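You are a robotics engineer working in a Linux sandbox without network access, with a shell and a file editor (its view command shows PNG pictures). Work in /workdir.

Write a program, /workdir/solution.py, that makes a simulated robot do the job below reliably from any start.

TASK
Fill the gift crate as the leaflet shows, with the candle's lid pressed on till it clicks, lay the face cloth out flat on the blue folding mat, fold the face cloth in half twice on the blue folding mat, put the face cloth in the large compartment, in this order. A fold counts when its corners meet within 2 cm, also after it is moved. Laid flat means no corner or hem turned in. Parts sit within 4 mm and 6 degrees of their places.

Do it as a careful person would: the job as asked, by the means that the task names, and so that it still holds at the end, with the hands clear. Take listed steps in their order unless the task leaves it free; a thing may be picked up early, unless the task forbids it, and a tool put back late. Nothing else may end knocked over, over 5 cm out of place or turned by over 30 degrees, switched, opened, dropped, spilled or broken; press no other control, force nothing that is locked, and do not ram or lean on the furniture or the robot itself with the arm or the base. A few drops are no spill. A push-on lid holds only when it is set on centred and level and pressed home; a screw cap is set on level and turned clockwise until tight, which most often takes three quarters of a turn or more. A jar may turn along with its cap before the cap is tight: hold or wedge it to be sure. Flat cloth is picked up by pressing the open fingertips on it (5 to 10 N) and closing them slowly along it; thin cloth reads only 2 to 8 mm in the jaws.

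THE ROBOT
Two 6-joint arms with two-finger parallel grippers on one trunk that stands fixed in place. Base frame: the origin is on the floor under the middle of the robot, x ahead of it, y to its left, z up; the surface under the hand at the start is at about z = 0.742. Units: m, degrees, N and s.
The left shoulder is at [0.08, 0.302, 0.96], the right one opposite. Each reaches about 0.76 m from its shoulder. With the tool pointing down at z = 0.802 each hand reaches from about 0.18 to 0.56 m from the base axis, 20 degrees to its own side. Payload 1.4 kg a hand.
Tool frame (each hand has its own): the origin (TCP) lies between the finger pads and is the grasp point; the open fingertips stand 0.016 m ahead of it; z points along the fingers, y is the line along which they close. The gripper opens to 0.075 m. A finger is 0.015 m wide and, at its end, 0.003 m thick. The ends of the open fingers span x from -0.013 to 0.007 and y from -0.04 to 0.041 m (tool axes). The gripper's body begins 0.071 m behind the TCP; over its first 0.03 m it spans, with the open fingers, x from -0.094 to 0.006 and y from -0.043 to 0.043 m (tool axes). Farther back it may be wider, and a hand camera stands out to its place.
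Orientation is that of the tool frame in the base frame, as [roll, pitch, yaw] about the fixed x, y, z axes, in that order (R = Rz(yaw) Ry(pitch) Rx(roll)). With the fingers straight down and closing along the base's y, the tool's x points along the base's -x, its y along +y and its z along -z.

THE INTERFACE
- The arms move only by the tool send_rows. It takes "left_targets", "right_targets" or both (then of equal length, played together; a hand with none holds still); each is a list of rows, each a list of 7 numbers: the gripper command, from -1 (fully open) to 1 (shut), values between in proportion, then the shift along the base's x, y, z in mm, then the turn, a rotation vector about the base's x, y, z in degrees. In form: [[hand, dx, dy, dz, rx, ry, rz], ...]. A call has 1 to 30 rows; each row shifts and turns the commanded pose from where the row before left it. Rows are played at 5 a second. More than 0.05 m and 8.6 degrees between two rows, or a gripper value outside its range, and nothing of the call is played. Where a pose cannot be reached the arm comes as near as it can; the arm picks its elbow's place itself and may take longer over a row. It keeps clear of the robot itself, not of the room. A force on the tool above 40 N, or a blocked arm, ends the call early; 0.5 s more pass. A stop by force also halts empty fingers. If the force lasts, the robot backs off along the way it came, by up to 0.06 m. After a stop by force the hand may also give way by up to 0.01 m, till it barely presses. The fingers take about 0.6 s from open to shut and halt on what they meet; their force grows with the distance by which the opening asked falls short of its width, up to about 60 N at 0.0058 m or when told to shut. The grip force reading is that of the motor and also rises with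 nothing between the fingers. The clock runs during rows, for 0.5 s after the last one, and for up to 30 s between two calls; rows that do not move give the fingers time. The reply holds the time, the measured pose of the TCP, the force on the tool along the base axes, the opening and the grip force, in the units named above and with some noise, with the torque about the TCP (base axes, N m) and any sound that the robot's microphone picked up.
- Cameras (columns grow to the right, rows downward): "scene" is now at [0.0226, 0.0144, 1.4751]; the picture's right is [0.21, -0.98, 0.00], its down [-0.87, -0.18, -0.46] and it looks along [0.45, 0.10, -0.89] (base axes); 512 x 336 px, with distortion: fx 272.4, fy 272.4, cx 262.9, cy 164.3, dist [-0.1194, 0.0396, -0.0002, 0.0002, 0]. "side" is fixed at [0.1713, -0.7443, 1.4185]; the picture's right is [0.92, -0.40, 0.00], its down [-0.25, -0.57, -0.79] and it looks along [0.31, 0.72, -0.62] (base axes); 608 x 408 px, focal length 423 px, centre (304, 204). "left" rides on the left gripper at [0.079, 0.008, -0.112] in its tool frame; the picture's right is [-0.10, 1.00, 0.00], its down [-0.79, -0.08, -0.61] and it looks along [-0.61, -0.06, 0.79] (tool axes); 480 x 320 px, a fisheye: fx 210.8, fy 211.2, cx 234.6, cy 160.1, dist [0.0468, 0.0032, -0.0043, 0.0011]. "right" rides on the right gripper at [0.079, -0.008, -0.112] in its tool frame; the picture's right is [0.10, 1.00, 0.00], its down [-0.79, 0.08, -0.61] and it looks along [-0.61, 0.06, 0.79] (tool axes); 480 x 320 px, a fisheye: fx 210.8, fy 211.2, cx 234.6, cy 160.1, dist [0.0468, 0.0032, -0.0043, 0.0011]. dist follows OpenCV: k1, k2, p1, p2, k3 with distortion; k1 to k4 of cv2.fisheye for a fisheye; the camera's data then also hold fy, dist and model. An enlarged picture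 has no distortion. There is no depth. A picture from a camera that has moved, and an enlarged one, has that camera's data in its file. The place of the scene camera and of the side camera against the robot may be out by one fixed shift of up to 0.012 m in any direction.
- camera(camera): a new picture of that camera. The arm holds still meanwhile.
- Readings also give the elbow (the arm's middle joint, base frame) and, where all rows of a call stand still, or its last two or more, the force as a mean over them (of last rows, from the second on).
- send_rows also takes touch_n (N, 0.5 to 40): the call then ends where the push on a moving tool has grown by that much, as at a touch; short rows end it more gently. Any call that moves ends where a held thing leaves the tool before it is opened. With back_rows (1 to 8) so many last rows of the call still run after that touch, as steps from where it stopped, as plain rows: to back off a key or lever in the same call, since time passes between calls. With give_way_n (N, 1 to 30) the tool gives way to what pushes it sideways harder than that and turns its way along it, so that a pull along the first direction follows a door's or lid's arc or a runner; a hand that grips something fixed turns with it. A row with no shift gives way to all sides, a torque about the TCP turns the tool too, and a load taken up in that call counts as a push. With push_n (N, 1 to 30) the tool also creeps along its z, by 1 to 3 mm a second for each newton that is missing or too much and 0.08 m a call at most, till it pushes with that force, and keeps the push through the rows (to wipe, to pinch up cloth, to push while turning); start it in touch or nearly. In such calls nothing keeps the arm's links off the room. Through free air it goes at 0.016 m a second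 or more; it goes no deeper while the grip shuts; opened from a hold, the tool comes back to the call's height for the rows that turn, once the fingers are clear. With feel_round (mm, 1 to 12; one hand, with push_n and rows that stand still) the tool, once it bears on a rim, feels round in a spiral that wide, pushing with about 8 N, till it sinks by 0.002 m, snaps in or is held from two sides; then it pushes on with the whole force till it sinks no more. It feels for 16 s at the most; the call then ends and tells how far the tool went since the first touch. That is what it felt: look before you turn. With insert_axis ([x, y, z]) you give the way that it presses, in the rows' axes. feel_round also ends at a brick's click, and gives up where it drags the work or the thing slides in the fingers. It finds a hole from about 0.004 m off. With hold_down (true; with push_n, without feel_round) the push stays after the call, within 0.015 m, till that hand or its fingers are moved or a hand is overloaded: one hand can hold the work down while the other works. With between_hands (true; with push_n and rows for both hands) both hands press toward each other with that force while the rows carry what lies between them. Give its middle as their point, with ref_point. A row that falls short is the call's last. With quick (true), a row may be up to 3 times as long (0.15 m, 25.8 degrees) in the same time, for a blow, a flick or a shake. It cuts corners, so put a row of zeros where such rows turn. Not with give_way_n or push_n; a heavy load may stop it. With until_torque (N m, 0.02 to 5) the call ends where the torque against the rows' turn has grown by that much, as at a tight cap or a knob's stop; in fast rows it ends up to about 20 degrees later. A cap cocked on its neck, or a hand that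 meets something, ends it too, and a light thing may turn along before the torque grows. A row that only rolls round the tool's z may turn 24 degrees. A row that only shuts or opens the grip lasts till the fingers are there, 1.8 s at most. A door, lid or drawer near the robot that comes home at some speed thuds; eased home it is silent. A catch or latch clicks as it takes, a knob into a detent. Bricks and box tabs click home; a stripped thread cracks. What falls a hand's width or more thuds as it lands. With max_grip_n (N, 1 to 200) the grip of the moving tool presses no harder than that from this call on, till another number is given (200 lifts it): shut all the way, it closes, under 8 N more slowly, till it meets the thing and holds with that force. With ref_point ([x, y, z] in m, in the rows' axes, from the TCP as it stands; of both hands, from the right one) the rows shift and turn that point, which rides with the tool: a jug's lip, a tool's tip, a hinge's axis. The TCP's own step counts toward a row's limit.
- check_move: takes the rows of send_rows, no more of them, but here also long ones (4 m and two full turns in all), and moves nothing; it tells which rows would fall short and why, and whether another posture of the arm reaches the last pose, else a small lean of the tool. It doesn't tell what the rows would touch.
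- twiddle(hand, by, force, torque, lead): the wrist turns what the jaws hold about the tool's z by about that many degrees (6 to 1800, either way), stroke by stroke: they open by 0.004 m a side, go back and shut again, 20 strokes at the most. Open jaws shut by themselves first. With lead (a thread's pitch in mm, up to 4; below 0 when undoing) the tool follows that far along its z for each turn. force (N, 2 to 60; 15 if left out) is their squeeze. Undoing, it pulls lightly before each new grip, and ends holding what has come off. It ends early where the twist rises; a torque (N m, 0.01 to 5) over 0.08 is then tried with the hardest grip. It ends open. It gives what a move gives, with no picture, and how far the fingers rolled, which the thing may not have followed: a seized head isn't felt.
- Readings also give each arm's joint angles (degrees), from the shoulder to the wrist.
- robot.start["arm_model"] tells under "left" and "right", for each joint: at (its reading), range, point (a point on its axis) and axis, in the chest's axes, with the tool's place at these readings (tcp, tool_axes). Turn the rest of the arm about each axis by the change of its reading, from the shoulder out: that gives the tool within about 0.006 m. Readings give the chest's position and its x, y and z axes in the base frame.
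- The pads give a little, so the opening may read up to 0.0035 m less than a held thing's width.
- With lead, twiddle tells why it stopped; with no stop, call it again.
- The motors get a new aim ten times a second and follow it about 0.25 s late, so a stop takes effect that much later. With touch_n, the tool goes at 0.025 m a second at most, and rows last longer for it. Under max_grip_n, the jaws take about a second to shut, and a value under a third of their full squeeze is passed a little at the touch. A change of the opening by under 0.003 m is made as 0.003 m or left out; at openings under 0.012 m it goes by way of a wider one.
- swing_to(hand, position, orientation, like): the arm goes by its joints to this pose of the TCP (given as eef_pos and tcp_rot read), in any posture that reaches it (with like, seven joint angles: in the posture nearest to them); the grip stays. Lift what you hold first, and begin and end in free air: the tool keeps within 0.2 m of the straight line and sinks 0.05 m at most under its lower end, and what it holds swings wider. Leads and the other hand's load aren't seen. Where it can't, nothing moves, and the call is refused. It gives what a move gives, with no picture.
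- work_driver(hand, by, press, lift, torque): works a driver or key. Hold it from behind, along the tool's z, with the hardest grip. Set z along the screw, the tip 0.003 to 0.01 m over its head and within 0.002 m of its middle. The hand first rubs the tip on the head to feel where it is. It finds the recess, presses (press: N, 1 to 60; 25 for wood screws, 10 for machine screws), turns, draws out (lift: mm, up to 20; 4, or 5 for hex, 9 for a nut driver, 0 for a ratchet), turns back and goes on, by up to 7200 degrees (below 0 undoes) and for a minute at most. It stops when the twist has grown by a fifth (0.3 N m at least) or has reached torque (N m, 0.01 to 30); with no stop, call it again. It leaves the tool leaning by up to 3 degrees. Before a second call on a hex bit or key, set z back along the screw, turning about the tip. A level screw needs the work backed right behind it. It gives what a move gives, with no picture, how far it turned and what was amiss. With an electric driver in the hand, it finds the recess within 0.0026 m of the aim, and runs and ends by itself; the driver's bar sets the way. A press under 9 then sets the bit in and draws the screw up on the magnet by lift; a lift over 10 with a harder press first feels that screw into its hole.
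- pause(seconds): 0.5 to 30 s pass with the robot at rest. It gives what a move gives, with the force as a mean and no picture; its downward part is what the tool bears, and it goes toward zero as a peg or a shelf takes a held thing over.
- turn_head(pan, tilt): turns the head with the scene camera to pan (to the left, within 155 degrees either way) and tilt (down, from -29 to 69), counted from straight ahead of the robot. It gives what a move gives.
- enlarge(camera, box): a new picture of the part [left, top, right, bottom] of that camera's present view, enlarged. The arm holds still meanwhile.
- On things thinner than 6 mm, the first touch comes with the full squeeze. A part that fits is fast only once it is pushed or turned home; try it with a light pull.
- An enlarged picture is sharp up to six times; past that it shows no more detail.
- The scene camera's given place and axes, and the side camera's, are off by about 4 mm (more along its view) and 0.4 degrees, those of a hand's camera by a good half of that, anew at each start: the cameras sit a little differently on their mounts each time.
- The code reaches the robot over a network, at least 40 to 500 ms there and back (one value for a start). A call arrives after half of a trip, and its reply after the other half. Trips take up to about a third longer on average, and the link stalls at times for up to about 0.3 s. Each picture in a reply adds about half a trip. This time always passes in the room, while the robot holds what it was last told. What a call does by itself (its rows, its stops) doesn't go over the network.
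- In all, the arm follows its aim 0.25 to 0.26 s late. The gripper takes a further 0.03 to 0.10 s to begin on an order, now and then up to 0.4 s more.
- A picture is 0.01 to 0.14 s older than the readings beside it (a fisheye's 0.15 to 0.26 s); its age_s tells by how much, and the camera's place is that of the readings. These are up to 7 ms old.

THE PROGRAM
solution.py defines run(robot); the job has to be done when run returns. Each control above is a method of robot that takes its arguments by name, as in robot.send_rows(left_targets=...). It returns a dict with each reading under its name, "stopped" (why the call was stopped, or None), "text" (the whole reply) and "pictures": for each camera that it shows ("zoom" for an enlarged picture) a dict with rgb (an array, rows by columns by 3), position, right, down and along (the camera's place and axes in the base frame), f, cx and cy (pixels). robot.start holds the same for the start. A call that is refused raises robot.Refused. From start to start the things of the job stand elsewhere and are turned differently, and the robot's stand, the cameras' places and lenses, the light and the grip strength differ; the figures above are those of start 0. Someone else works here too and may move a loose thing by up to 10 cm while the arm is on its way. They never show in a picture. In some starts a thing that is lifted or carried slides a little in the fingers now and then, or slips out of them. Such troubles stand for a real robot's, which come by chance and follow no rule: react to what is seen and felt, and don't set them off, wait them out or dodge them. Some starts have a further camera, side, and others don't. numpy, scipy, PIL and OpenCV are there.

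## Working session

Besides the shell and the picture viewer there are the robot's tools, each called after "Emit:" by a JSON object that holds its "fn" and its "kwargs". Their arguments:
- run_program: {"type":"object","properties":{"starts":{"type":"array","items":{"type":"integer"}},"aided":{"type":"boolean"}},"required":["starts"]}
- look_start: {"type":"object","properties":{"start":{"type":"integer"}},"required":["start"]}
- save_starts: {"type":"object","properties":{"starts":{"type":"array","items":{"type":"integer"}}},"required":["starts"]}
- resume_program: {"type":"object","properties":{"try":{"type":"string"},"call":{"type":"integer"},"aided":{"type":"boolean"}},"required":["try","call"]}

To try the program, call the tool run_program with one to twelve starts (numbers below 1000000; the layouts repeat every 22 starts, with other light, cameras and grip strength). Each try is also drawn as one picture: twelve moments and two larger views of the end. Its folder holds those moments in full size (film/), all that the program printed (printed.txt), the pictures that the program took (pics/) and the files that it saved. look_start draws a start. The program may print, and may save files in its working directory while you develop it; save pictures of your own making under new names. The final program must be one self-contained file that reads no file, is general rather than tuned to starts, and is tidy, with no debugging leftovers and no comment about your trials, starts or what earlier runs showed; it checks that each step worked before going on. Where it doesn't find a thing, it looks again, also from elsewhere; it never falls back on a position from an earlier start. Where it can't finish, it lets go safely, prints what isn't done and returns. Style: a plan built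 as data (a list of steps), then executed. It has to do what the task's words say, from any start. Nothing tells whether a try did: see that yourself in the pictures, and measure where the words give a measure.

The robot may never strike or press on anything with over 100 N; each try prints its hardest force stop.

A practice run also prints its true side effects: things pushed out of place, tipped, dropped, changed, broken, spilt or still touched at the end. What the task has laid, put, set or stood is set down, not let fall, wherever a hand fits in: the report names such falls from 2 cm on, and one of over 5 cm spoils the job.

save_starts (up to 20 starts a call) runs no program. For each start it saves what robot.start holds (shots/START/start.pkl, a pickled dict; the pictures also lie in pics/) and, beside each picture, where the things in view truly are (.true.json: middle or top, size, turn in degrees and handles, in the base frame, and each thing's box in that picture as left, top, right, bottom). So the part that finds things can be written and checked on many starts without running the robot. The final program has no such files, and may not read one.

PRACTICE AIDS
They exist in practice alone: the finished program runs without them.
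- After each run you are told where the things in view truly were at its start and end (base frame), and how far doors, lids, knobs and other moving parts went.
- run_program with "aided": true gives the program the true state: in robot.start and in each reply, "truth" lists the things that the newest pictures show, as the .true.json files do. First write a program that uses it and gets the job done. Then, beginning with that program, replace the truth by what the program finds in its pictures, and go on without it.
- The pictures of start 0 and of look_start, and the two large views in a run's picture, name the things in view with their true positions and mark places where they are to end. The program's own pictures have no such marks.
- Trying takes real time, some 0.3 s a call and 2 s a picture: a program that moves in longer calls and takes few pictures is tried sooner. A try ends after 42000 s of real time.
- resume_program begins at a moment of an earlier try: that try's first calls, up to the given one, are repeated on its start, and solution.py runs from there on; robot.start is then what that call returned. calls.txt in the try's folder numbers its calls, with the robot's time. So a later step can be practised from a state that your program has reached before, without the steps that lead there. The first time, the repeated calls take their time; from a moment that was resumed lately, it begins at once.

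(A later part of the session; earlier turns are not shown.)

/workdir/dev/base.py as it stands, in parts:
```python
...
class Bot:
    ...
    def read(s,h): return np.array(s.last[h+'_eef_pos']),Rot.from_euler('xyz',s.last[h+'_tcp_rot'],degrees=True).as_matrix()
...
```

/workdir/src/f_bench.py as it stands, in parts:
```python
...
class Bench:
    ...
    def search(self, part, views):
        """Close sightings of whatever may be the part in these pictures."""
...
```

```bash
cd /workdir && cat src/c_parts.py; cat dev/x.py | head -120
```

```text
# ---------------------------------------------------------------- the parts

@dataclass
class Solid:
    """A box or an upright cylinder in its part's frame."""
    centre: np.ndarray
    half: np.ndarray
    round: bool

    def distance(self, points):
        off = np.abs(points - self.centre)
        off = np.stack([norm(off[..., :2]), off[..., 2]], -1) - self.half[1:] if self.round else off - self.half
        return norm(np.maximum(off, 0)) + np.minimum(off.max(-1), 0)

    def blocks(self, points, ends):
        """Whether the lines from the points to their ends pass through it."""
        start, step, half = points - self.centre, ends - points + 1e-12, self.half - 0.0004
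        enter, leave = np.sort([(-half - start) / step, (half - start) / step], 0)
        if self.round:
            speed = norm(step[:, :2])
            nearest = -dot(start[:, :2], step[:, :2]) / speed ** 2
            miss = norm(start[:, :2] + nearest[:, None] * step[:, :2])
            within = np.sqrt(np.maximum(half[0] ** 2 - miss ** 2, 0)) / speed
            enter[:, 0], leave[:, 0] = nearest - within, nearest + within
        return np.maximum(enter.max(1), 0) < np.minimum(leave.min(1), 1)

    def rim(self, end, spacing, ease=0.0):
        """Points round its top (end = 1) or bottom (end = -1), each with the edge's direction."""
        if self.round:
            angle = np.linspace(0, 2 * np.pi, int(2 * np.pi * self.half[0] / spacing) + 4, endpoint=False)
            out = np.c_[np.cos(angle), np.sin(angle), 0 * angle]
            return np.c_[self.centre + (out + end * UP) * (self.half - ease), np.cross(UP, out)]
        return np.concatenate([self.line((sign * out + end * UP) * self.half, along, spacing)
                               for out, along in ((EX, EY), (EY, EX)) for sign in (-1, 1)])

    def line(self, middle, along, spacing):
        count = int(2 * (self.half @ along) / spacing) + 6
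        shares = (np.arange(count)[:, None] + 0.5) * 2 / count - 1
        return np.c_[self.centre + middle + shares * along * self.half, np.tile(along, (count, 1))]

    def sides(self, eye, spacing):
        """Points on its upright edges, or on the outline of its round wall as the eye sees it."""
        if self.round:
            toward = at_height(eye - self.centre, 0)
            angle = np.degrees(np.arccos(min(self.half[0] / norm(toward), 1)))
            middles = [direction(bearing(toward) + sign * angle) for sign in (-1, 1)]
        else:
            middles = [a * EX + b * EY for a in (-1, 1) for b in (-1, 1)]
        return np.concatenate([self.line(middle * self.half, UP, spacing) for middle in middles])


def box(x, y, z, is_round=False):
    """A solid from its spans in millimetres; a single number is a half width."""
    low, high = np.transpose([span if np.ndim(span) else (-span, span) for span in (x, y, z)]) / 1000
    return Solid((low + high) / 2, np.abs(high - low) / 2, is_round)


def cylinder(radius, z, x=0.0):
    return box((x - radius, x + radius), radius, z, True)


def rings(radius, *heights):
    """Solids whose top edges are the borders of a label or a cap."""
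    return [cylinder(radius, (0, z)) for z in heights]


@dataclass(eq=False)
class Part:
    """A rigid thing. Its frame stands at the middle of its foot.

    `drawn` are the solids whose edges show in pictures, `rims` those of which only the top edge shows.
    """
    name: str
    colour: str
    solids: list
    drawn: list = None
    rims: list = ()
    holes: list = ()
    pose: Pose = None
    seated_in: "Part" = None

    def __post_init__(self):
        self.drawn = self.drawn or self.solids
        self.round = self.solids[0].round
        self.half = np.max([solid.centre + solid.half for solid in self.solids], 0) * (1, 1, 0.5)
        self.height = 2 * self.half[2]
        self.middle = UP * self.half[2]
        self.hull = np.concatenate([solid.rim(end, 0.008) for solid in self.drawn for end in (-1, 1)])[:, :3]

    @property
    def fallen(self):
        return self.pose.lean > 45

    def distance(self, points):
        local = self.pose.local(points)
        return np.max([np.min([solid.distance(local) for solid in self.solids], 0)]
                      + [-hole.distance(local) for hole in self.holes], 0)

    def resting(self, spot, turn):
        """Its pose when it rests on the spot, turned so."""
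        return Pose(spot - at_height(turn @ self.middle, (self.hull @ turn[2]).min()), turn)

    def shows_yaw(self, pose):
        return not self.round or abs(pose.R[2, 2]) < 0.9

    def blocks(self, pose, points, ends):
        points, ends = pose.local(points), pose.local(ends)
        return np.any([solid.blocks(points, ends) for solid in self.solids], 0)

    def edges(self, pose, eye, others=(), shift=0.0):
        """Points on the edges that the eye sees, and their directions. The other things are taken to be off by the shift."""
        spacing = norm(self.half) / 30
        ease = 0.0003 * self.round
        outline = np.concatenate([solid.rim(end, spacing, ease) for solid in self.drawn for end in (-1, 1)]
                                 + [solid.sides(pose.local(eye), spacing) for solid in self.drawn])
        if self.round:
            points = pose(outline[:, :3])
            outline = outline[~self.blocks(pose, points, 2 * points - eye)]
        edges = np.concatenate([outline] + [solid.rim(1, spacing) for solid in self.rims])
        points = pose(edges[:, :3])
        hidden = self.blocks(pose, points, eye)
        for other in others:
            hidden |= other.blocks(other.pose.shifted(shift), points, eye)
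        return points[~hidden], edges[~hidden, 3:] @ pose.R.T


HOLDER_FLOOR = 0.005
CRATE_FLOOR = 0.006
COMPARTMENT = np.array([-0.034, 0, 0])

# for each item: its hole's place along the insert, and the hole's radius, in millimetres
HOLES = {"shower gel": (-74.2, 14.8), "lotion": (-38.6, 14.8), "lip balm": (-8.0, 9.8),
         "bath salts": (25.6, 17.8), "candle": (69.2, 19.8)}


def make_parts():
    bottle = [cylinder(14, (0, 60)), cylinder(9.3, (68, 82))]
    shoulder = [cylinder(13.9, (50, 64)), cylinder(11.5, (60, 69))]
    candle = [cylinder(19, (0, 36))]
    walls = [solid for s in (-1, 1) for solid in (
        box((s * 131, s * 137), 102, (0, 46)), box(137, (s * 96, s * 102), (0, 46)),
        box((58.5, 62.5), (s * 91, s * 97), (0, 46)), box((69.5, 73.5), (s * 91, s * 97), (0, 46)))]
    return {part.name: part for part in (
        Part("crate", "wood", walls + [box(137, 102, (0, 6))], [box(137, 102, (0, 46))], [box(131, 96, (6, 46))]),
        Part("divider", "white", [box(95, 3, (0, 52))]),
        Part("insert", "cork", [box(94.5, 26, (0, 26))],
             rims=[cylinder(radius, (12, 26), x) for x, radius in HOLES.values()],
             holes=[cylinder(radius, (12, 60), x) for x, radius in HOLES.values()]),
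        Part("shower gel", "blue", bottle + shoulder, bottle, rings(14, 21.5, 45.7)),
        Part("lotion", "green", bottle + shoulder, bottle, rings(14, 21.5, 45.7)),
        Part("lip balm", "orange", [cylinder(9, (0, 68))], rims=rings(9, 19.3, 41.5, 49.5)),
        Part("bath salts", "purple", [cylinder(17, (0, 62))], rims=rings(17, 20.1, 42, 49.8)),
        Part("candle", "gold", candle + [cylinder(17.6, (30, 44))], candle, [cylinder(16.4, (40, 44))]),
        Part("lid", "gold", [cylinder(19.6, (0, 12.7))]))}


# ---------------------------------------------------------------- finding parts in pictures

@dataclass
class Sighting:
    """A fitted pose, the share of the part's visible edge points that bear it out, and how many there are."""
    pose: Pose
    quality: float
    points: int

    @property
    def evidence(self):
        return (self.quality - 0.45) * min(self.points, 260)


def best_of(sightings):
    return max(filter(None, sightings), key=lambda sighting: sighting.evidence, default=None)


def doubt(across, height, lean, yaw):
    """Covariance of a shift in millimetres and a turn in degrees about a part's middle, in the room's axes."""
    return np.diag(np.r_[np.array([across, across, height]) / 1000, np.radians([lean, lean, yaw])] ** 2 + 1e-12)


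def displaced(part, pose, twist):
    middle, turn = pose(part.middle), rotation(twist[3:])
    return Pose(turn @ (pose.p - middle) + middle + twist[:3], turn @ pose.R)


def edge_profiles(view, part, guess, twist, others, spread):
    """Searches across each visible edge of the part.

    Gives how a twist moves the edges, in pixels, and for every offset searched the way to the nearest edge seen.
    """
    pose = displaced(part, guess, twist)
    points, along = part.edges(pose, view.pose.p, others, twist[:3] * bool(part.seated_in))
    pixels = view.project(points)
    keep = view.contains(pixels, 4) & ~view.lookup(view.fingers, pixels)
    points, along, pixels = points[keep], along[keep], pixels[keep]
    if len(points) < 20:
        return None, None
    tangent = unit(view.project(points + 1e-4 * along) - pixels)
    normal = tangent[:, ::-1] * (1, -1)
    per_shift = np.stack([dot(view.project(points + 1e-5 * e) - pixels, normal) / 1e-5 for e in np.eye(3)], 1)
    slope = np.c_[per_shift, np.cross(points - pose(part.middle), per_shift)]
    reach = int(min(3 * norm(slope @ spread).max(), 90)) + 5
    offsets = np.arange(-reach - 1, reach + 2)
    grid = (pixels[:, None] + offsets[:, None] * normal[:, None]).astype(np.float32)
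    right, down = (cv2.remap(image, grid[..., 0], grid[..., 1], cv2.INTER_LINEAR) for image in view.gradients)
    strength, sideways = (norm(right * d[:, :1, None] + down * d[:, 1:, None]) for d in (normal, tangent))
    before, here, after = strength[:, :-2], strength[:, 1:-1], strength[:, 2:]
    peak = ((here > before) & (here >= after) & (here > view.grain) & (here > 2 * sideways[:, 1:-1])
            & (here > 0.45 * ndimage.maximum_filter1d(here, 9)))
    places = offsets[1:-1] + (after - before) / (2 * np.maximum(2 * here - before - after, 1e-9))
    below = np.maximum.accumulate(np.where(peak, places, -1e3), 1) - offsets[1:-1]
    above = np.minimum.accumulate(np.where(peak, places, 1e3)[:, ::-1], 1)[:, ::-1] - offsets[1:-1]
    return slope, np.where(np.abs(below) < np.abs(above), below, above)


def best_twist(slope, gaps, spread):
    """Random search, coarse to fine, for the twist that brings most edges onto edges in the picture."""
    random = np.random.default_rng(0)
    rows = thin_out(np.arange(len(gaps)), 140)
    moves, reach, misses = (slope @ spread)[rows], gaps.shape[1] // 2, np.abs(gaps)
    best = np.zeros((1, 6))
    for size in (1.2, 0.5, 0.25, 0.12, 0.06):
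        tries = np.r_[best, best[random.integers(len(best), size=900)] + size * random.normal(size=(900, 6))]
        at = np.clip(np.rint(tries @ moves.T).astype(int) + reach, 0, 2 * reach)
        tolerance = max(1.5, size * reach / 7)
        cost = np.minimum(misses[rows, at] / tolerance, 1).mean(1) + 0.004 * dot(tries, tries)
        best = tries[np.argsort(cost)[:15]]
    return spread @ best[0]


def track(view, part, guess, uncertainty, others=()):
    """Fits the part's edges to the picture, starting from a guess with that covariance."""
    spread, twist = np.linalg.cholesky(uncertainty), np.zeros(6)
    others = [other for other in others if other is not part and other.pose is not None]
    for share, tolerance in ((1, 0), (0.3, 0), (0, 3.0), (0, 2.0), (0, 1.5), (0, 1.5)):
        slope, gaps = edge_profiles(view, part, guess, twist, others, spread * share)
        if slope is None:
            return Sighting(guess, 0.0, len(part.hull))
        if share:
            twist = twist + best_twist(slope, gaps, spread * share)
            continue
        gap = gaps[:, gaps.shape[1] // 2]
        blur = np.maximum(1, 0.00025 * norm(slope[:, :3]))
        weighted = slope.T * np.maximum(1 - (gap / (1.5 * tolerance * blur)) ** 2, 0) ** 2 / (1.5 * blur) ** 2
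        prior = np.linalg.inv(uncertainty)
        twist = twist + np.linalg.solve(weighted @ slope + prior, weighted @ gap - prior @ twist)
    return Sighting(displaced(part, guess, twist), (np.abs(gap) < 1.3 * blur).sum() / (len(gap) + 10), len(gap))


# colours that may be mistaken for one another
LOOKALIKES = {"cork": ("wood",), "orange": ("wood", "cork"), "gold": ("wood", "cork", "gold"), "white": ("wood", "white")}


def convex_mask(view, pixels):
    mask = np.zeros(view.rgb.shape[:2], np.uint8)
    return (cv2.fillConvexPoly(mask, cv2.convexHull(np.rint(pixels).astype(np.int32)), 1) if len(pixels) else mask) > 0


def resting_poses(part, fallen):
    """The ways in which the part may stand or lie on the table, with its middle over the origin."""
    if fallen:
        return [part.resting(UP * TABLE_Z, about(UP, yaw) @ about(EX, 90)) for yaw in range(0, 360, 12 if part.round else 8)]
    yaws = {"crate": range(-30, 31, 5), "divider": range(-90, 90, 6), "insert": range(-90, 90, 9)}
    return [level(UP * (TABLE_Z + HOLDER_FLOOR * (part.name == "divider")), yaw) for yaw in yaws.get(part.name, [0])]


def half_turns(part, pose, upright):
    """The pose, and the other poses that give the part about the same outline."""
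    axes = {"crate": [], "divider": [], "lid": [], "insert": [UP, EX, EY]}.get(part.name, [EY])
    poses = [pose] + [displaced(part, pose, np.r_[0, 0, 0, np.pi * pose.R @ axis]) for axis in axes]
    return [pose for pose in poses if pose.lean < 45 or not upright]


def patches(view, part, others):
    """The pixels that have the part's colour and don't belong to another thing. The crate's wood shows by its shade of yellow."""
    mask, yellow = view.mask(part.colour) & ~view.mask("table"), view.hsv[..., 0] - 12 * view.hsv[..., 2]
    for other in others:
        if other is not part and other.pose is not None and other.colour in LOOKALIKES.get(part.colour, ()):
            own = (yellow > 26.7) & (yellow < 41) if other.colour == "wood" and part.colour != "white" else True
            mask &= ~(convex_mask(view, view.project(other.pose(other.hull))) & own)
    return mask


def matches(view, part, others, fallen):
    """Poses on the table at which the part's outline fits a patch of its colour, each with a score."""
    mask, bright = patches(view, part, others), view.hsv[..., 2]
    table = convex_mask(view, pixels_of(shrink(view.mask("table") & (bright > np.percentile(bright, 90) / 2), 7)))
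    stats, centres = cv2.connectedComponentsWithStats(grow(mask, 5).astype(np.uint8))[2:]
    for blob in 1 + np.argsort(-stats[1:, 4])[:12]:
        for rest in resting_poses(part, fallen):
            middle = rest(part.middle)
            spot = view.on_plane(centres[blob], middle[2])
            outline = view.project(rest(part.hull) + spot - middle) - centres[blob]
            outline = cv2.convexHull(np.rint(outline).astype(np.int32))
            area, size = cv2.contourArea(outline), np.abs(outline).max() + 6
            if norm(spot[:2]) > 1.05 or area < 12 or stats[blob, 4] < 0.15 * area:
                break
            inside = cv2.fillConvexPoly(np.zeros((2 * size + 1,) * 2, np.uint8), outline + size, 1) > 0
            ring = grow(inside, 11) & ~inside
            kernel = (inside / inside.sum() - ring / ring.sum()).astype(np.float32)
            left, top, width, height = stats[blob, :4]
            window = np.pad(mask, size)[top:top + height + 2 * size, left:left + width + 2 * size]
            _, score, _, at = cv2.minMaxLoc(cv2.matchTemplate(window.astype(np.float32), kernel, cv2.TM_CCORR))
            spot = view.on_plane(np.add(at, (left, top)), middle[2])
            if score > 0.2 and view.lookup(table, view.project(at_height(spot, TABLE_Z))):
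                yield score, rest.shifted(spot - middle)


def rough_poses(views, part, others, fallen):
    """The three best matches that differ from one another."""
    poses = []
    for _, pose in sorted((match for view in views for match in matches(view, part, others, fallen)), key=lambda match: -match[0]):
        if all(norm(pose(part.middle) - other(part.middle)) > 0.02 or abs(wrap(pose.angle_to(other), 180)) > 20 for other in poses):
            poses.append(pose)
    return poses[:3]


def grounded(view, part, pose, others):
    """The pose moved along the line of sight till the part rests on the table or on other things."""
    core = pose(part.middle + 0.96 * (np.r_[part.hull, (part.hull + np.roll(part.hull, 1, 0)) / 2] - part.middle))
    ray = pose(part.middle) - view.pose.p
    shifts = (TABLE_Z + np.arange(0, 0.06, 0.001) - pose(part.hull)[:, 2].min())[:, None] * ray / ray[2]
    return pose.shifted(shifts[np.argmax(gaps_to(others, core + shifts[:, None], 0).min(1) > -0.001)])


def fit_patch(view, part, guess, others):
    """Fits a plain part, which may have fallen on other things at any slant, to its patch of colour and to its edges."""
    near = grow(convex_mask(view, view.project(guess(part.hull))), 61)
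    pixels = pixels_of(grow(largest_blob(shrink(patches(view, part, []), 3) & near), 5))
    ways = np.array([direction(angle)[:2] for angle in range(0, 360, 10)]).T
    patch, bounds = convex_mask(view, pixels), (pixels @ ways).max(0, initial=-1e3)

    def outlined(pose, leeway):
        def misfit(twist):
            return (view.project(displaced(part, pose, twist)(part.hull)) @ ways).max(0) - bounds
        return displaced(part, pose, solve(misfit, np.sqrt(np.diag(leeway)), spread=4.0))

    def tracked(pose, leeway, credit):
        sighting = track(view, part, pose, leeway, others)
        shape = convex_mask(view, view.project(part.edges(sighting.pose, view.pose.p, others)[0]))
        overlap = (shape & patch).sum() / ((shape | patch).sum() + 1)
        return Sighting(sighting.pose, credit + 0.3 * sighting.quality - 2 * (1 - overlap), 2 * len(part.hull))

    flat = guess.raised(CRATE_FLOOR * any(other.distance(guess(part.middle)) < 0 for other in others))
    sightings = [tracked(pose, doubt(6, 1, 0, 5), 0.7) for pose in (flat, outlined(flat, doubt(10, 0, 0, 10)))]
    for way in map(direction, range(0, 360, 60)):
        pose = displaced(part, guess, np.r_[0, 0, 0, np.radians(25) * way])
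        for leeway in (doubt(10, 5, 10, 10), doubt(3, 0.5, 5, 5)):
            pose = grounded(view, part, outlined(pose, leeway), others)
        sightings.append(tracked(pose, doubt(2, 1, 3, 2), 0.63))
    return best_of(sightings)


def fit_edges(view, part, guess, others):
    """Fits a part that has marks, and may have fallen on other things at any slant, by its edges alone."""
    ray = guess(part.middle) - view.pose.p
    propped = min(gaps_to(others, guess(part.hull) + rise * ray / ray[2], 0).min() for rise in (0, 0.04)) < 0.01
    starts = [(0.003, 0, 0), (0.04, 0, 0)] + [(0.025, 18, guess.yaw + way) for way in range(0, 360, 90)]
    poses = [displaced(part, pose, np.r_[rise * ray / ray[2], np.radians(slant) * direction(way)])
             for pose in half_turns(part, guess, False) for rise, slant, way in (starts if propped else starts[:1])]
    for shift, rise, lean, turn, kept in ((8, 4, 10, 6, 8), (4, 3, 6, 3, 4), (2, 1, 3, 2, 1)):
        leeway = doubt(shift, rise, lean if propped else 1, turn)
        sightings = sorted((track(view, part, pose, leeway, others) for pose in poses), key=lambda sighting: -sighting.evidence)[:kept]
        poses = [grounded(view, part, sighting.pose, others) for sighting in sightings]
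    # the outline is the same any way up: the marks decide
    twins = [track(view, part, pose, doubt(1, 1, 1, 1), others) for pose in half_turns(part, sightings[0].pose, False)]
    return max(twins, key=lambda twin: (twin.quality - 0.75 * sightings[0].quality) * twin.points)


def spot(view, part, others, fallen=False):
    """The best sighting of the part anywhere in the picture, standing or lying; or None."""
    sightings = [track(view, part, pose, doubt(6, 1, 0, 5 * part.shows_yaw(pose)), others)
                 for rough in rough_poses([view], part, others, fallen) for pose in half_turns(part, rough, not fallen)]
    sightings = [sighting for sighting in sightings if view.contains(view.project(sighting.pose(part.hull))).mean() > 0.85]
    for twin in (other for other in others if other.colour == part.colour and other is not part):
        sightings = [sighting for sighting in sightings if np.median(twin.distance(sighting.pose(part.hull))) > 0.015]
    return best_of(sightings)
from x_whole import *
@trial
def run(rec):
    whole(rec,800,10,range(11))
```

```bash
cd /workdir && cat src/d_rig.py; ls runs | sed 's/_start.*//' | uniq -c | tail -20
```

```text
# ---------------------------------------------------------------- the robot

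FULL_OPENING = 0.075

# how far friction keeps each motor behind its command, and how far the play in its gears keeps the link behind that
FRICTION_LAG = np.radians([0.07, 0.3, 0.22, 0.62, 0.45, 0.55])
GEAR_PLAY = np.radians([0.14, 0.11, 0.06, 0.05, 0.10, 0.09])

# the joints' stiffness in newton metres per radian
STIFFNESS = np.array([430, 430, 430, 20, 20, 20])


def read_pose(reply, hand):
    roll, pitch, yaw = reply[hand + "_tcp_rot"]
    return Pose(reply[hand + "_eef_pos"], about(UP, yaw) @ about(EY, pitch) @ about(EX, roll))


class Arm:
    """One arm: its readings, its standing command, its load, and the map from readings to true poses.

    The map has zero errors of the joints, sag of the pitch joints under the hand's weight,
    a shift of the arm's base, and the seat of the hand camera.
    """

    PRIOR = np.r_[np.radians([0.7, 0.7, 0.7, 4, 1.5, 4]), 0.01, 0.01, 0.04,
                  [0.015] * 3, [0.004] * 3, np.radians([0.3] * 3)]
    USUAL = np.r_[np.zeros(8), 0.055, np.zeros(9)]

    def __init__(self, hand, start):
        self.hand = hand
        self.chain = Chain(start["arm_model"][hand], np.array(start["chest position"]))
        self.update(start)
        self.sense = np.zeros(6, int)
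        self.friction = FRICTION_LAG.copy()
        self.restart(self.reading, adrift=False)
        self.width = FULL_OPENING
        self.load = self.held = None
        self.lens = View(start["pictures"][hand])
        self.nominal_mount = self.reading.inv() @ self.lens.reported
        self.errors = self.USUAL.copy()
        self.sightings = []

    def update(self, reply):
        self.reading = read_pose(reply, self.hand)
        self.opening = reply[self.hand + "_opening"]
        self.force = np.array(reply.get(self.hand + "_mean force", reply[self.hand + "_wrist_force"]))

    def restart(self, command, adrift):
        """Takes the robot's standing command to be this pose; adrift, that is only roughly so."""
        self.command, self.adrift = command, adrift
        self.wanted = self.chain.inverse(command)[0] - self.sense * GEAR_PLAY

    def _bend(self, q, errors):
        pose, points, axes = self.chain.frames(q)
        levers = np.cross(axes[1:4], pose((-0.04, 0, -0.13)) - points[1:4]) @ -UP
        return errors[:6] + np.r_[0, errors[6:9] * (levers - (0.35, 0.25, 0.07)), 0, 0]

    def _true(self, q, errors):
        return self.chain.forward(q + self._bend(q, errors)).shifted(errors[9:12])

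    def pose_at(self, q):
        """The true pose of the tool at these joint angles."""
        return self._true(q, self.errors)

    def joints_for(self, pose):
        """Joint angles that bring the tool truly to the pose, or near it, and the margin left in degrees."""
        q, margin = self.chain.inverse(pose.shifted(-self.errors[9:12]), self.errors[:6])
        return self.chain.clip(q + self.errors[:6] - self._bend(q, self.errors)), margin

    def margin(self, poses):
        return self.chain.inverse(poses.shifted(-self.errors[9:12]), self.errors[:6])[1]

    def swing(self, a, b):
        """The most that a joint turns between two true poses, in degrees."""
        return np.degrees(np.abs(self.joints_for(a)[0] - self.joints_for(b)[0]).max())

    @property
    def joints(self):
        return self.chain.inverse(self.reading)[0] - self.sense * GEAR_PLAY

    @property
    def lag(self):
        return self.chain.inverse(self.command)[0] - self.chain.inverse(self.reading)[0]

    @property
    def pose(self):
        return self.pose_at(self.joints)

    @property
    def aim(self):
        return self.pose_at(self.wanted)

    @property
    def camera(self):
        return self.pose @ self.nominal_mount.nudged(self.errors[12:])

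    def way_to_press(self):
        """The way to move the command for a nearly upright push of the soft joints, and the share of that push along the way."""
        pose, points, axes = self.chain.frames(self.joints)
        levers = np.cross(axes, pose.p - points)
        give = levers.T / STIFFNESS @ levers
        way = unit(give @ -UP * (0.9, 0.9, 1))
        force = np.linalg.solve(give, way)
        return way, force @ way / -force[2]

    def learn(self, camera):
        """Refits the map with the camera's true pose at the present readings."""
        self.sightings.append((self.joints, camera))
        noise = np.repeat([0.0004, np.radians(0.09)], 3)

        def misfit(errors):
            back = self.nominal_mount.nudged(errors[12:]).inv()
            return np.concatenate([self._true(q, errors).twist_to(seen @ back) / noise for q, seen in self.sightings])

        self.errors = solve(misfit, self.PRIOR, self.errors, spread=6.0, rounds=3, usual=self.USUAL)

    def commands_for(self, poses):
        """Commands that take the tool through the true poses: each joint's leads it by its friction and play."""
        commands, reached = [], self.joints
        for pose in poses:
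            self.wanted = self.joints_for(pose)[0]
            step = self.wanted - reached
            moving = (step * self.sense > 0) | (np.abs(step) > 0.2 * (FRICTION_LAG + GEAR_PLAY))
            self.sense = np.where(moving, np.sign(step), self.sense).astype(int)
            reached = np.where(moving, self.wanted, reached)
            commands.append(self.chain.forward(self.chain.clip(self.wanted + self.sense * (self.friction + GEAR_PLAY))))
        return commands


class Rig:
    """Moves the arms to true poses and takes pictures with known camera poses."""

    def __init__(self, robot):
        self.robot = robot
        self.arms = {hand: Arm(hand, robot.start) for hand in HANDS}
        self.head = View(robot.start["pictures"]["scene"])
        self.head_seat = Pose()
        self.reply = robot.start
        self.snapped = False
        self.gains = dict.fromkeys(("scene",) + HANDS, 1.0)

    def call(self, control, **arguments):
        try:
            reply = getattr(self.robot, control)(**arguments)
        except self.robot.Refused as refusal:
            raise Failed(f"the robot refused {control}: {refusal}") from None
        if "left_eef_pos" in reply:
            self.reply = reply
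            self.snapped |= "snap" in reply["text"] or "click" in reply["text"]
            for arm in self.arms.values():
                arm.update(reply)
        return reply

    def turn_head(self, pan, tilt):
        self.call("turn_head", pan=float(pan), tilt=float(tilt))
        self.head = self.look("scene")
        return self.head

    def balance(self, camera, view, table_points):
        gains = view.white_balance(table_points)
        view.tint(gains)
        self.gains[camera] = self.gains[camera] * gains

    def place_camera(self, camera, view):
        view.pose = view.reported @ self.head_seat if camera == "scene" else self.arms[camera].camera
        return view

    def look(self, camera, at=None, margin=0.0):
        """A picture of the camera's whole view, or an enlarged one of the points `at` with a margin."""
        arm = self.arms.get(camera)
        if at is None:
            picture = self.call("camera", camera=camera)["pictures"][camera]
        else:
            lens, at = self.place_camera(camera, arm.lens if arm else self.head), np.atleast_2d(at)
            pixels, pad = lens.project(at), (margin * lens.focal[0] / norm(at - lens.pose.p))[:, None]
            low = np.clip((pixels - pad).min(0), 0, lens.size - 30)
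            high = np.clip((pixels + pad).max(0), low + 30, lens.size)
            picture = self.call("enlarge", camera=camera, box=[int(x) for x in (*low, *high)])["pictures"]["zoom"]
        view = View(picture, self.gains[camera])
        if arm:
            arm.reading = view.reported @ arm.nominal_mount.inv()
        return self.place_camera(camera, view)

    def play(self, commands, rest=0, widths=None, **options):
        """Sends each hand through a list of motor poses, its jaws going evenly to `widths`, then rests some rows.

        Returns why it stopped early, if it did.
        """
        rows = {}
        for hand, poses in commands.items():
            arm = self.arms[hand]
            ramp = np.linspace(arm.width, (widths or {}).get(hand, arm.width), len(poses) + 1)[1:]
            arm.width = (widths or {}).get(hand, arm.width)
            grips = np.clip(1 - 2 * np.r_[ramp, [arm.width] * rest] / FULL_OPENING, -1, 1)
            steps = [np.r_[(b.p - a.p) * 1000, np.degrees(rotvec(b.R @ a.R.T))]
                     for a, b in zip([arm.command] + poses, poses)] + [np.zeros(6)] * rest
            rows[hand + "_targets"] = np.c_[grips, steps]
        pieces = 1 + np.max([(norm(r[:, 1:4]) / 49, norm(r[:, 4:]) / 8.5) for r in rows.values()], (0, 1)).astype(int)
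        rows = {key: np.repeat(np.c_[r[:, 0], r[:, 1:] / pieces[:, None]], pieces, 0).tolist() for key, r in rows.items()}
        for first in range(0, pieces.sum(), 30):
            reply = self.call("send_rows", **{key: r[first:first + 30] for key, r in rows.items()}, **options)
            stopped = reply["stopped"] or ("out of reach" if "out of reach" in reply["text"] else None)
            if stopped or "push_n" in options:
                for hand in commands:
                    self.arms[hand].restart(self.arms[hand].reading, adrift=True)
                return stopped
        for hand, poses in commands.items():
            if poses:
                self.arms[hand].command = poses[-1]
        return None

    def move(self, paths, speed=0.23, ease=0, rows=1, **options):
        """Moves the hands together through their lists of true poses; returns why it stopped early, if it did.

        The end is drawn out over `ease` more rows, since joints that stop at speed swing past their aim and stick.
        """
        paths = {hand: [self.arms[hand].aim] + (path if isinstance(path, list) else [path])
                 for hand, path in paths.items()}
        poses = {hand: path[:1] for hand, path in paths.items()}
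        for leg in range(1, max(len(path) for path in paths.values())):
            ends = {hand: (path[min(leg - 1, len(path) - 1)], path[min(leg, len(path) - 1)])
                    for hand, path in paths.items()}
            count = int(np.ceil(max(max(norm(b.p - a.p) / (0.2 * speed), a.angle_to(b) / min(8, 50 * speed),
                                        self.arms[hand].swing(a, b) / (80 * speed), rows) for hand, (a, b) in ends.items())))
            for hand, (a, b) in ends.items():
                poses[hand] += [a.toward(b, i / count) for i in range(1, count + 1)]
        for way in poses.values() if ease else ():
            end = way[-1]
            for i in range(max(1, len(way) - 3), len(way)):
                way[i] = way[i - 1].toward(way[i], 0.7)
            way += [end.toward(way[-1], (i / ease) ** 2.5) for i in reversed(range(ease))]
        return self.play({hand: self.arms[hand].commands_for(way[1:]) for hand, way in poses.items()}, **options)

    def come_to_rest(self, arm):
        """In free air, waits for the joints to catch up. Where they stop tells of their friction and of the command's drift."""
        if (np.abs(arm.lag) > FRICTION_LAG + 0.025).any():
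            self.call("pause", seconds=0.7)
        surplus = np.clip(arm.lag - arm.sense * arm.friction, -0.02, 0.02)
        arm.friction += 0.12 * arm.sense * np.clip(surplus, -0.003, 0.003)
        q = arm.chain.inverse(arm.command)[0]
        arm.command = arm.chain.forward(q - 0.3 * surplus) @ arm.chain.forward(q).inv() @ arm.command

    def guide(self, arm, path, speed=0.1, **options):
        """Moves one hand, which must not be stopped on its way."""
        stopped = self.move({arm.hand: path}, speed, **options)
        if stopped:
            raise Failed(f"the {arm.hand} hand was stopped: {stopped}")

    def take_bearings(self, arm):
        """In free air, fixes a standing command that a stop or a push has left unknown."""
        if arm.adrift:
            hand, before = arm.hand, self.reply
            self.call("swing_to", hand=hand, position=before[hand + "_eef_pos"], orientation=before[hand + "_tcp_rot"],
                      like=before[hand + "_joint angles"])
            arm.restart(read_pose(before, hand), adrift=False)

    def grip(self, widths, rows=1, **options):
        return self.play({hand: [] for hand in widths}, rows, widths, **options)
     12 034
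     12 035
     12 036
     12 037
     12 038
     12 039
     12 040
      1 041
      1 042
     12 043
     12 044
     12 045
     12 046
     12 047
     12 048
     12 049
     12 050
     12 051
     12 052
     12 053
```

```bash
cd /workdir && cat > dev/leanstat.py <<'EOF'
import glob,re,sys,collections
tot=collections.Counter()
for f in sorted(glob.glob('/workdir/runs/0[2-9]*_start*/log.txt')):
    run=f.split('/')[-2]
    if int(run[:3])<int(sys.argv[1]): continue
    L=open(f).read().split('\n')
    cur=None; inseat=False; seq=[]; 
    def flush():
        global seq
        if cur and seq:
            tot[cur]+=1
            if any(isinstance(x,int) and x>=4 for x in seq if not isinstance(x,str)) and any(x=='G' for x in seq):
                g=seq.index('G')
                if any(isinstance(x,int) and x>=4 for x in seq[g:]): print(run,int(run[9:])%22,cur,' '.join(map(str,seq[:40])))
        seq=[]
    last=None
    for l in L:
        m=re.search(r'PACK (.*)',l)
        if m: flush(); cur=m.group(1) if m.group(1) in('candle','lotion','shower gel','bath salts','lip balm') else None; inseat=False; last=None; continue
        if not cur: continue
        if l.endswith(' SEAT'): inseat=True; seq.append('S'); last=None
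        if not seq: continue
        if l.endswith('LET_GO') and inseat: seq.append('G'); inseat=False; last=None
        if l.endswith(' PRESS'): seq.append('P'); last=None
        if ' PICK ' in l: seq.append('K'); last=None
        if 'PRINT' in l: seq.append('!')
        if 'HOME' in l: seq.append('H')
        m=re.search(r'track '+cur+r' q .*lean [\d.]+/(\d+)',l)
        if m:
            v=int(m.group(1))
            if v!=last: seq.append(v)
            last=v
    flush()
print(tot)
EOF
python3 dev/leanstat.py 24 | cut -c1-200
```

```text
030_start361 9 shower gel S 18 ! 1 G 0 K 0 S 18 17 19 18 1 0 G 0 H
030_start363 11 bath salts S ! 90 K 90 2 G K 0 S 18 1 0 G 0 H
031_start375 1 lotion S ! 90 K 90 G K 90 1 K 0 S 18 1 0 G 0 H
031_start387 13 candle S 19 14 16 G 16 P 16 0 ! H
031_start390 16 bath salts S ! 90 K 90 1 G K 0 S 18 0 G 0 H
035_start445 5 candle S 18 20 18 9 17 23 5 4 G 4 P 4 0 H
035_start451 11 lotion S ! 90 K 90 88 G K 90 2 K 0 S 18 1 G 0 H
039_start496 12 lip balm S ! 90 K 90 89 G K 90 ! K 90 1 K 0 S 17 18 0 G 0 H
039_start496 12 lotion S ! 90 K 90 1 G K 0 S 19 18 1 G 0 H
039_start496 12 bath salts S ! 90 K 90 1 G K 0 S 18 19 0 G 0 H
039_start500 16 lip balm S ! 90 K 90 G K 90 1 K 0 S 16 17 0 1 G 0 H
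039_start500 16 lotion S 18 13 12 15 13 23 22 13 16 31 17 23 27 40 39 25 29 43 26 30 44 27 31 ! G 90 K 90 K 90 1 K 0 S 18 ! ! 90 K
039_start502 18 candle S ! 90 K 90 89 G K 90 1 K 0 S 17 19 3 19 4 19 3 18 2 1 G 1 H
039_start503 19 shower gel S ! 90 K 90 89 G K 90 2 K 0 S 18 19 1 0 G 0 H
039_start505 21 bath salts S ! 90 K 90 1 G K 0 ! K 0 S 18 1 0 G 0 H
043_start538 10 bath salts S ! 90 K 90 0 G K 0 S 18 1 0 G 0 H
043_start540 12 bath salts S ! 90 K 90 G K 90 1 K 0 S 18 1 0 G 0 H
045_start574 2 lotion S ! 90 K 90 89 G K 90 2 K 0 S 18 19 2 G 0 H
045_start574 2 bath salts S 162 179 180 G 180 H
045_start583 11 lotion S ! 90 K 90 1 G K 0 S 18 1 0 G 0 H
046_start613 19 shower gel S 18 ! 1 G 0 K 0 S 18 2 0 G 0 H
046_start615 21 bath salts S ! 90 K 90 1 G K 0 S 19 18 1 0 G 0 H
048_start617 1 shower gel S ! 90 K 90 89 G K 90 3 K 0 S 19 18 17 18 2 0 G 0 H
053_start679 19 lotion S ! 90 K 90 1 G K 0 S 19 1 0 G 0 H
053_start695 13 candle S 18 19 0 1 2 19 14 G 14 P 14 6 P 6 1 H
053_start695 13 bath salts S ! 90 K 90 1 G K 0 ! K 0 S 18 2 G 0 H
053_start717 13 candle S 18 19 0 1 19 16 G 15 P 15 P 15 P 15 P 15 P 15 P 15 P 15 P 15 P 15 P 15 P 15 P 15 P 15 P 15 P 15 P
053_start739 13 candle S 18 39 40 G 40 ! ! ! ! !
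Counter({'lip balm': 106, 'lotion': 103, 'shower gel': 99, 'candle': 99, 'bath salts': 95})
```

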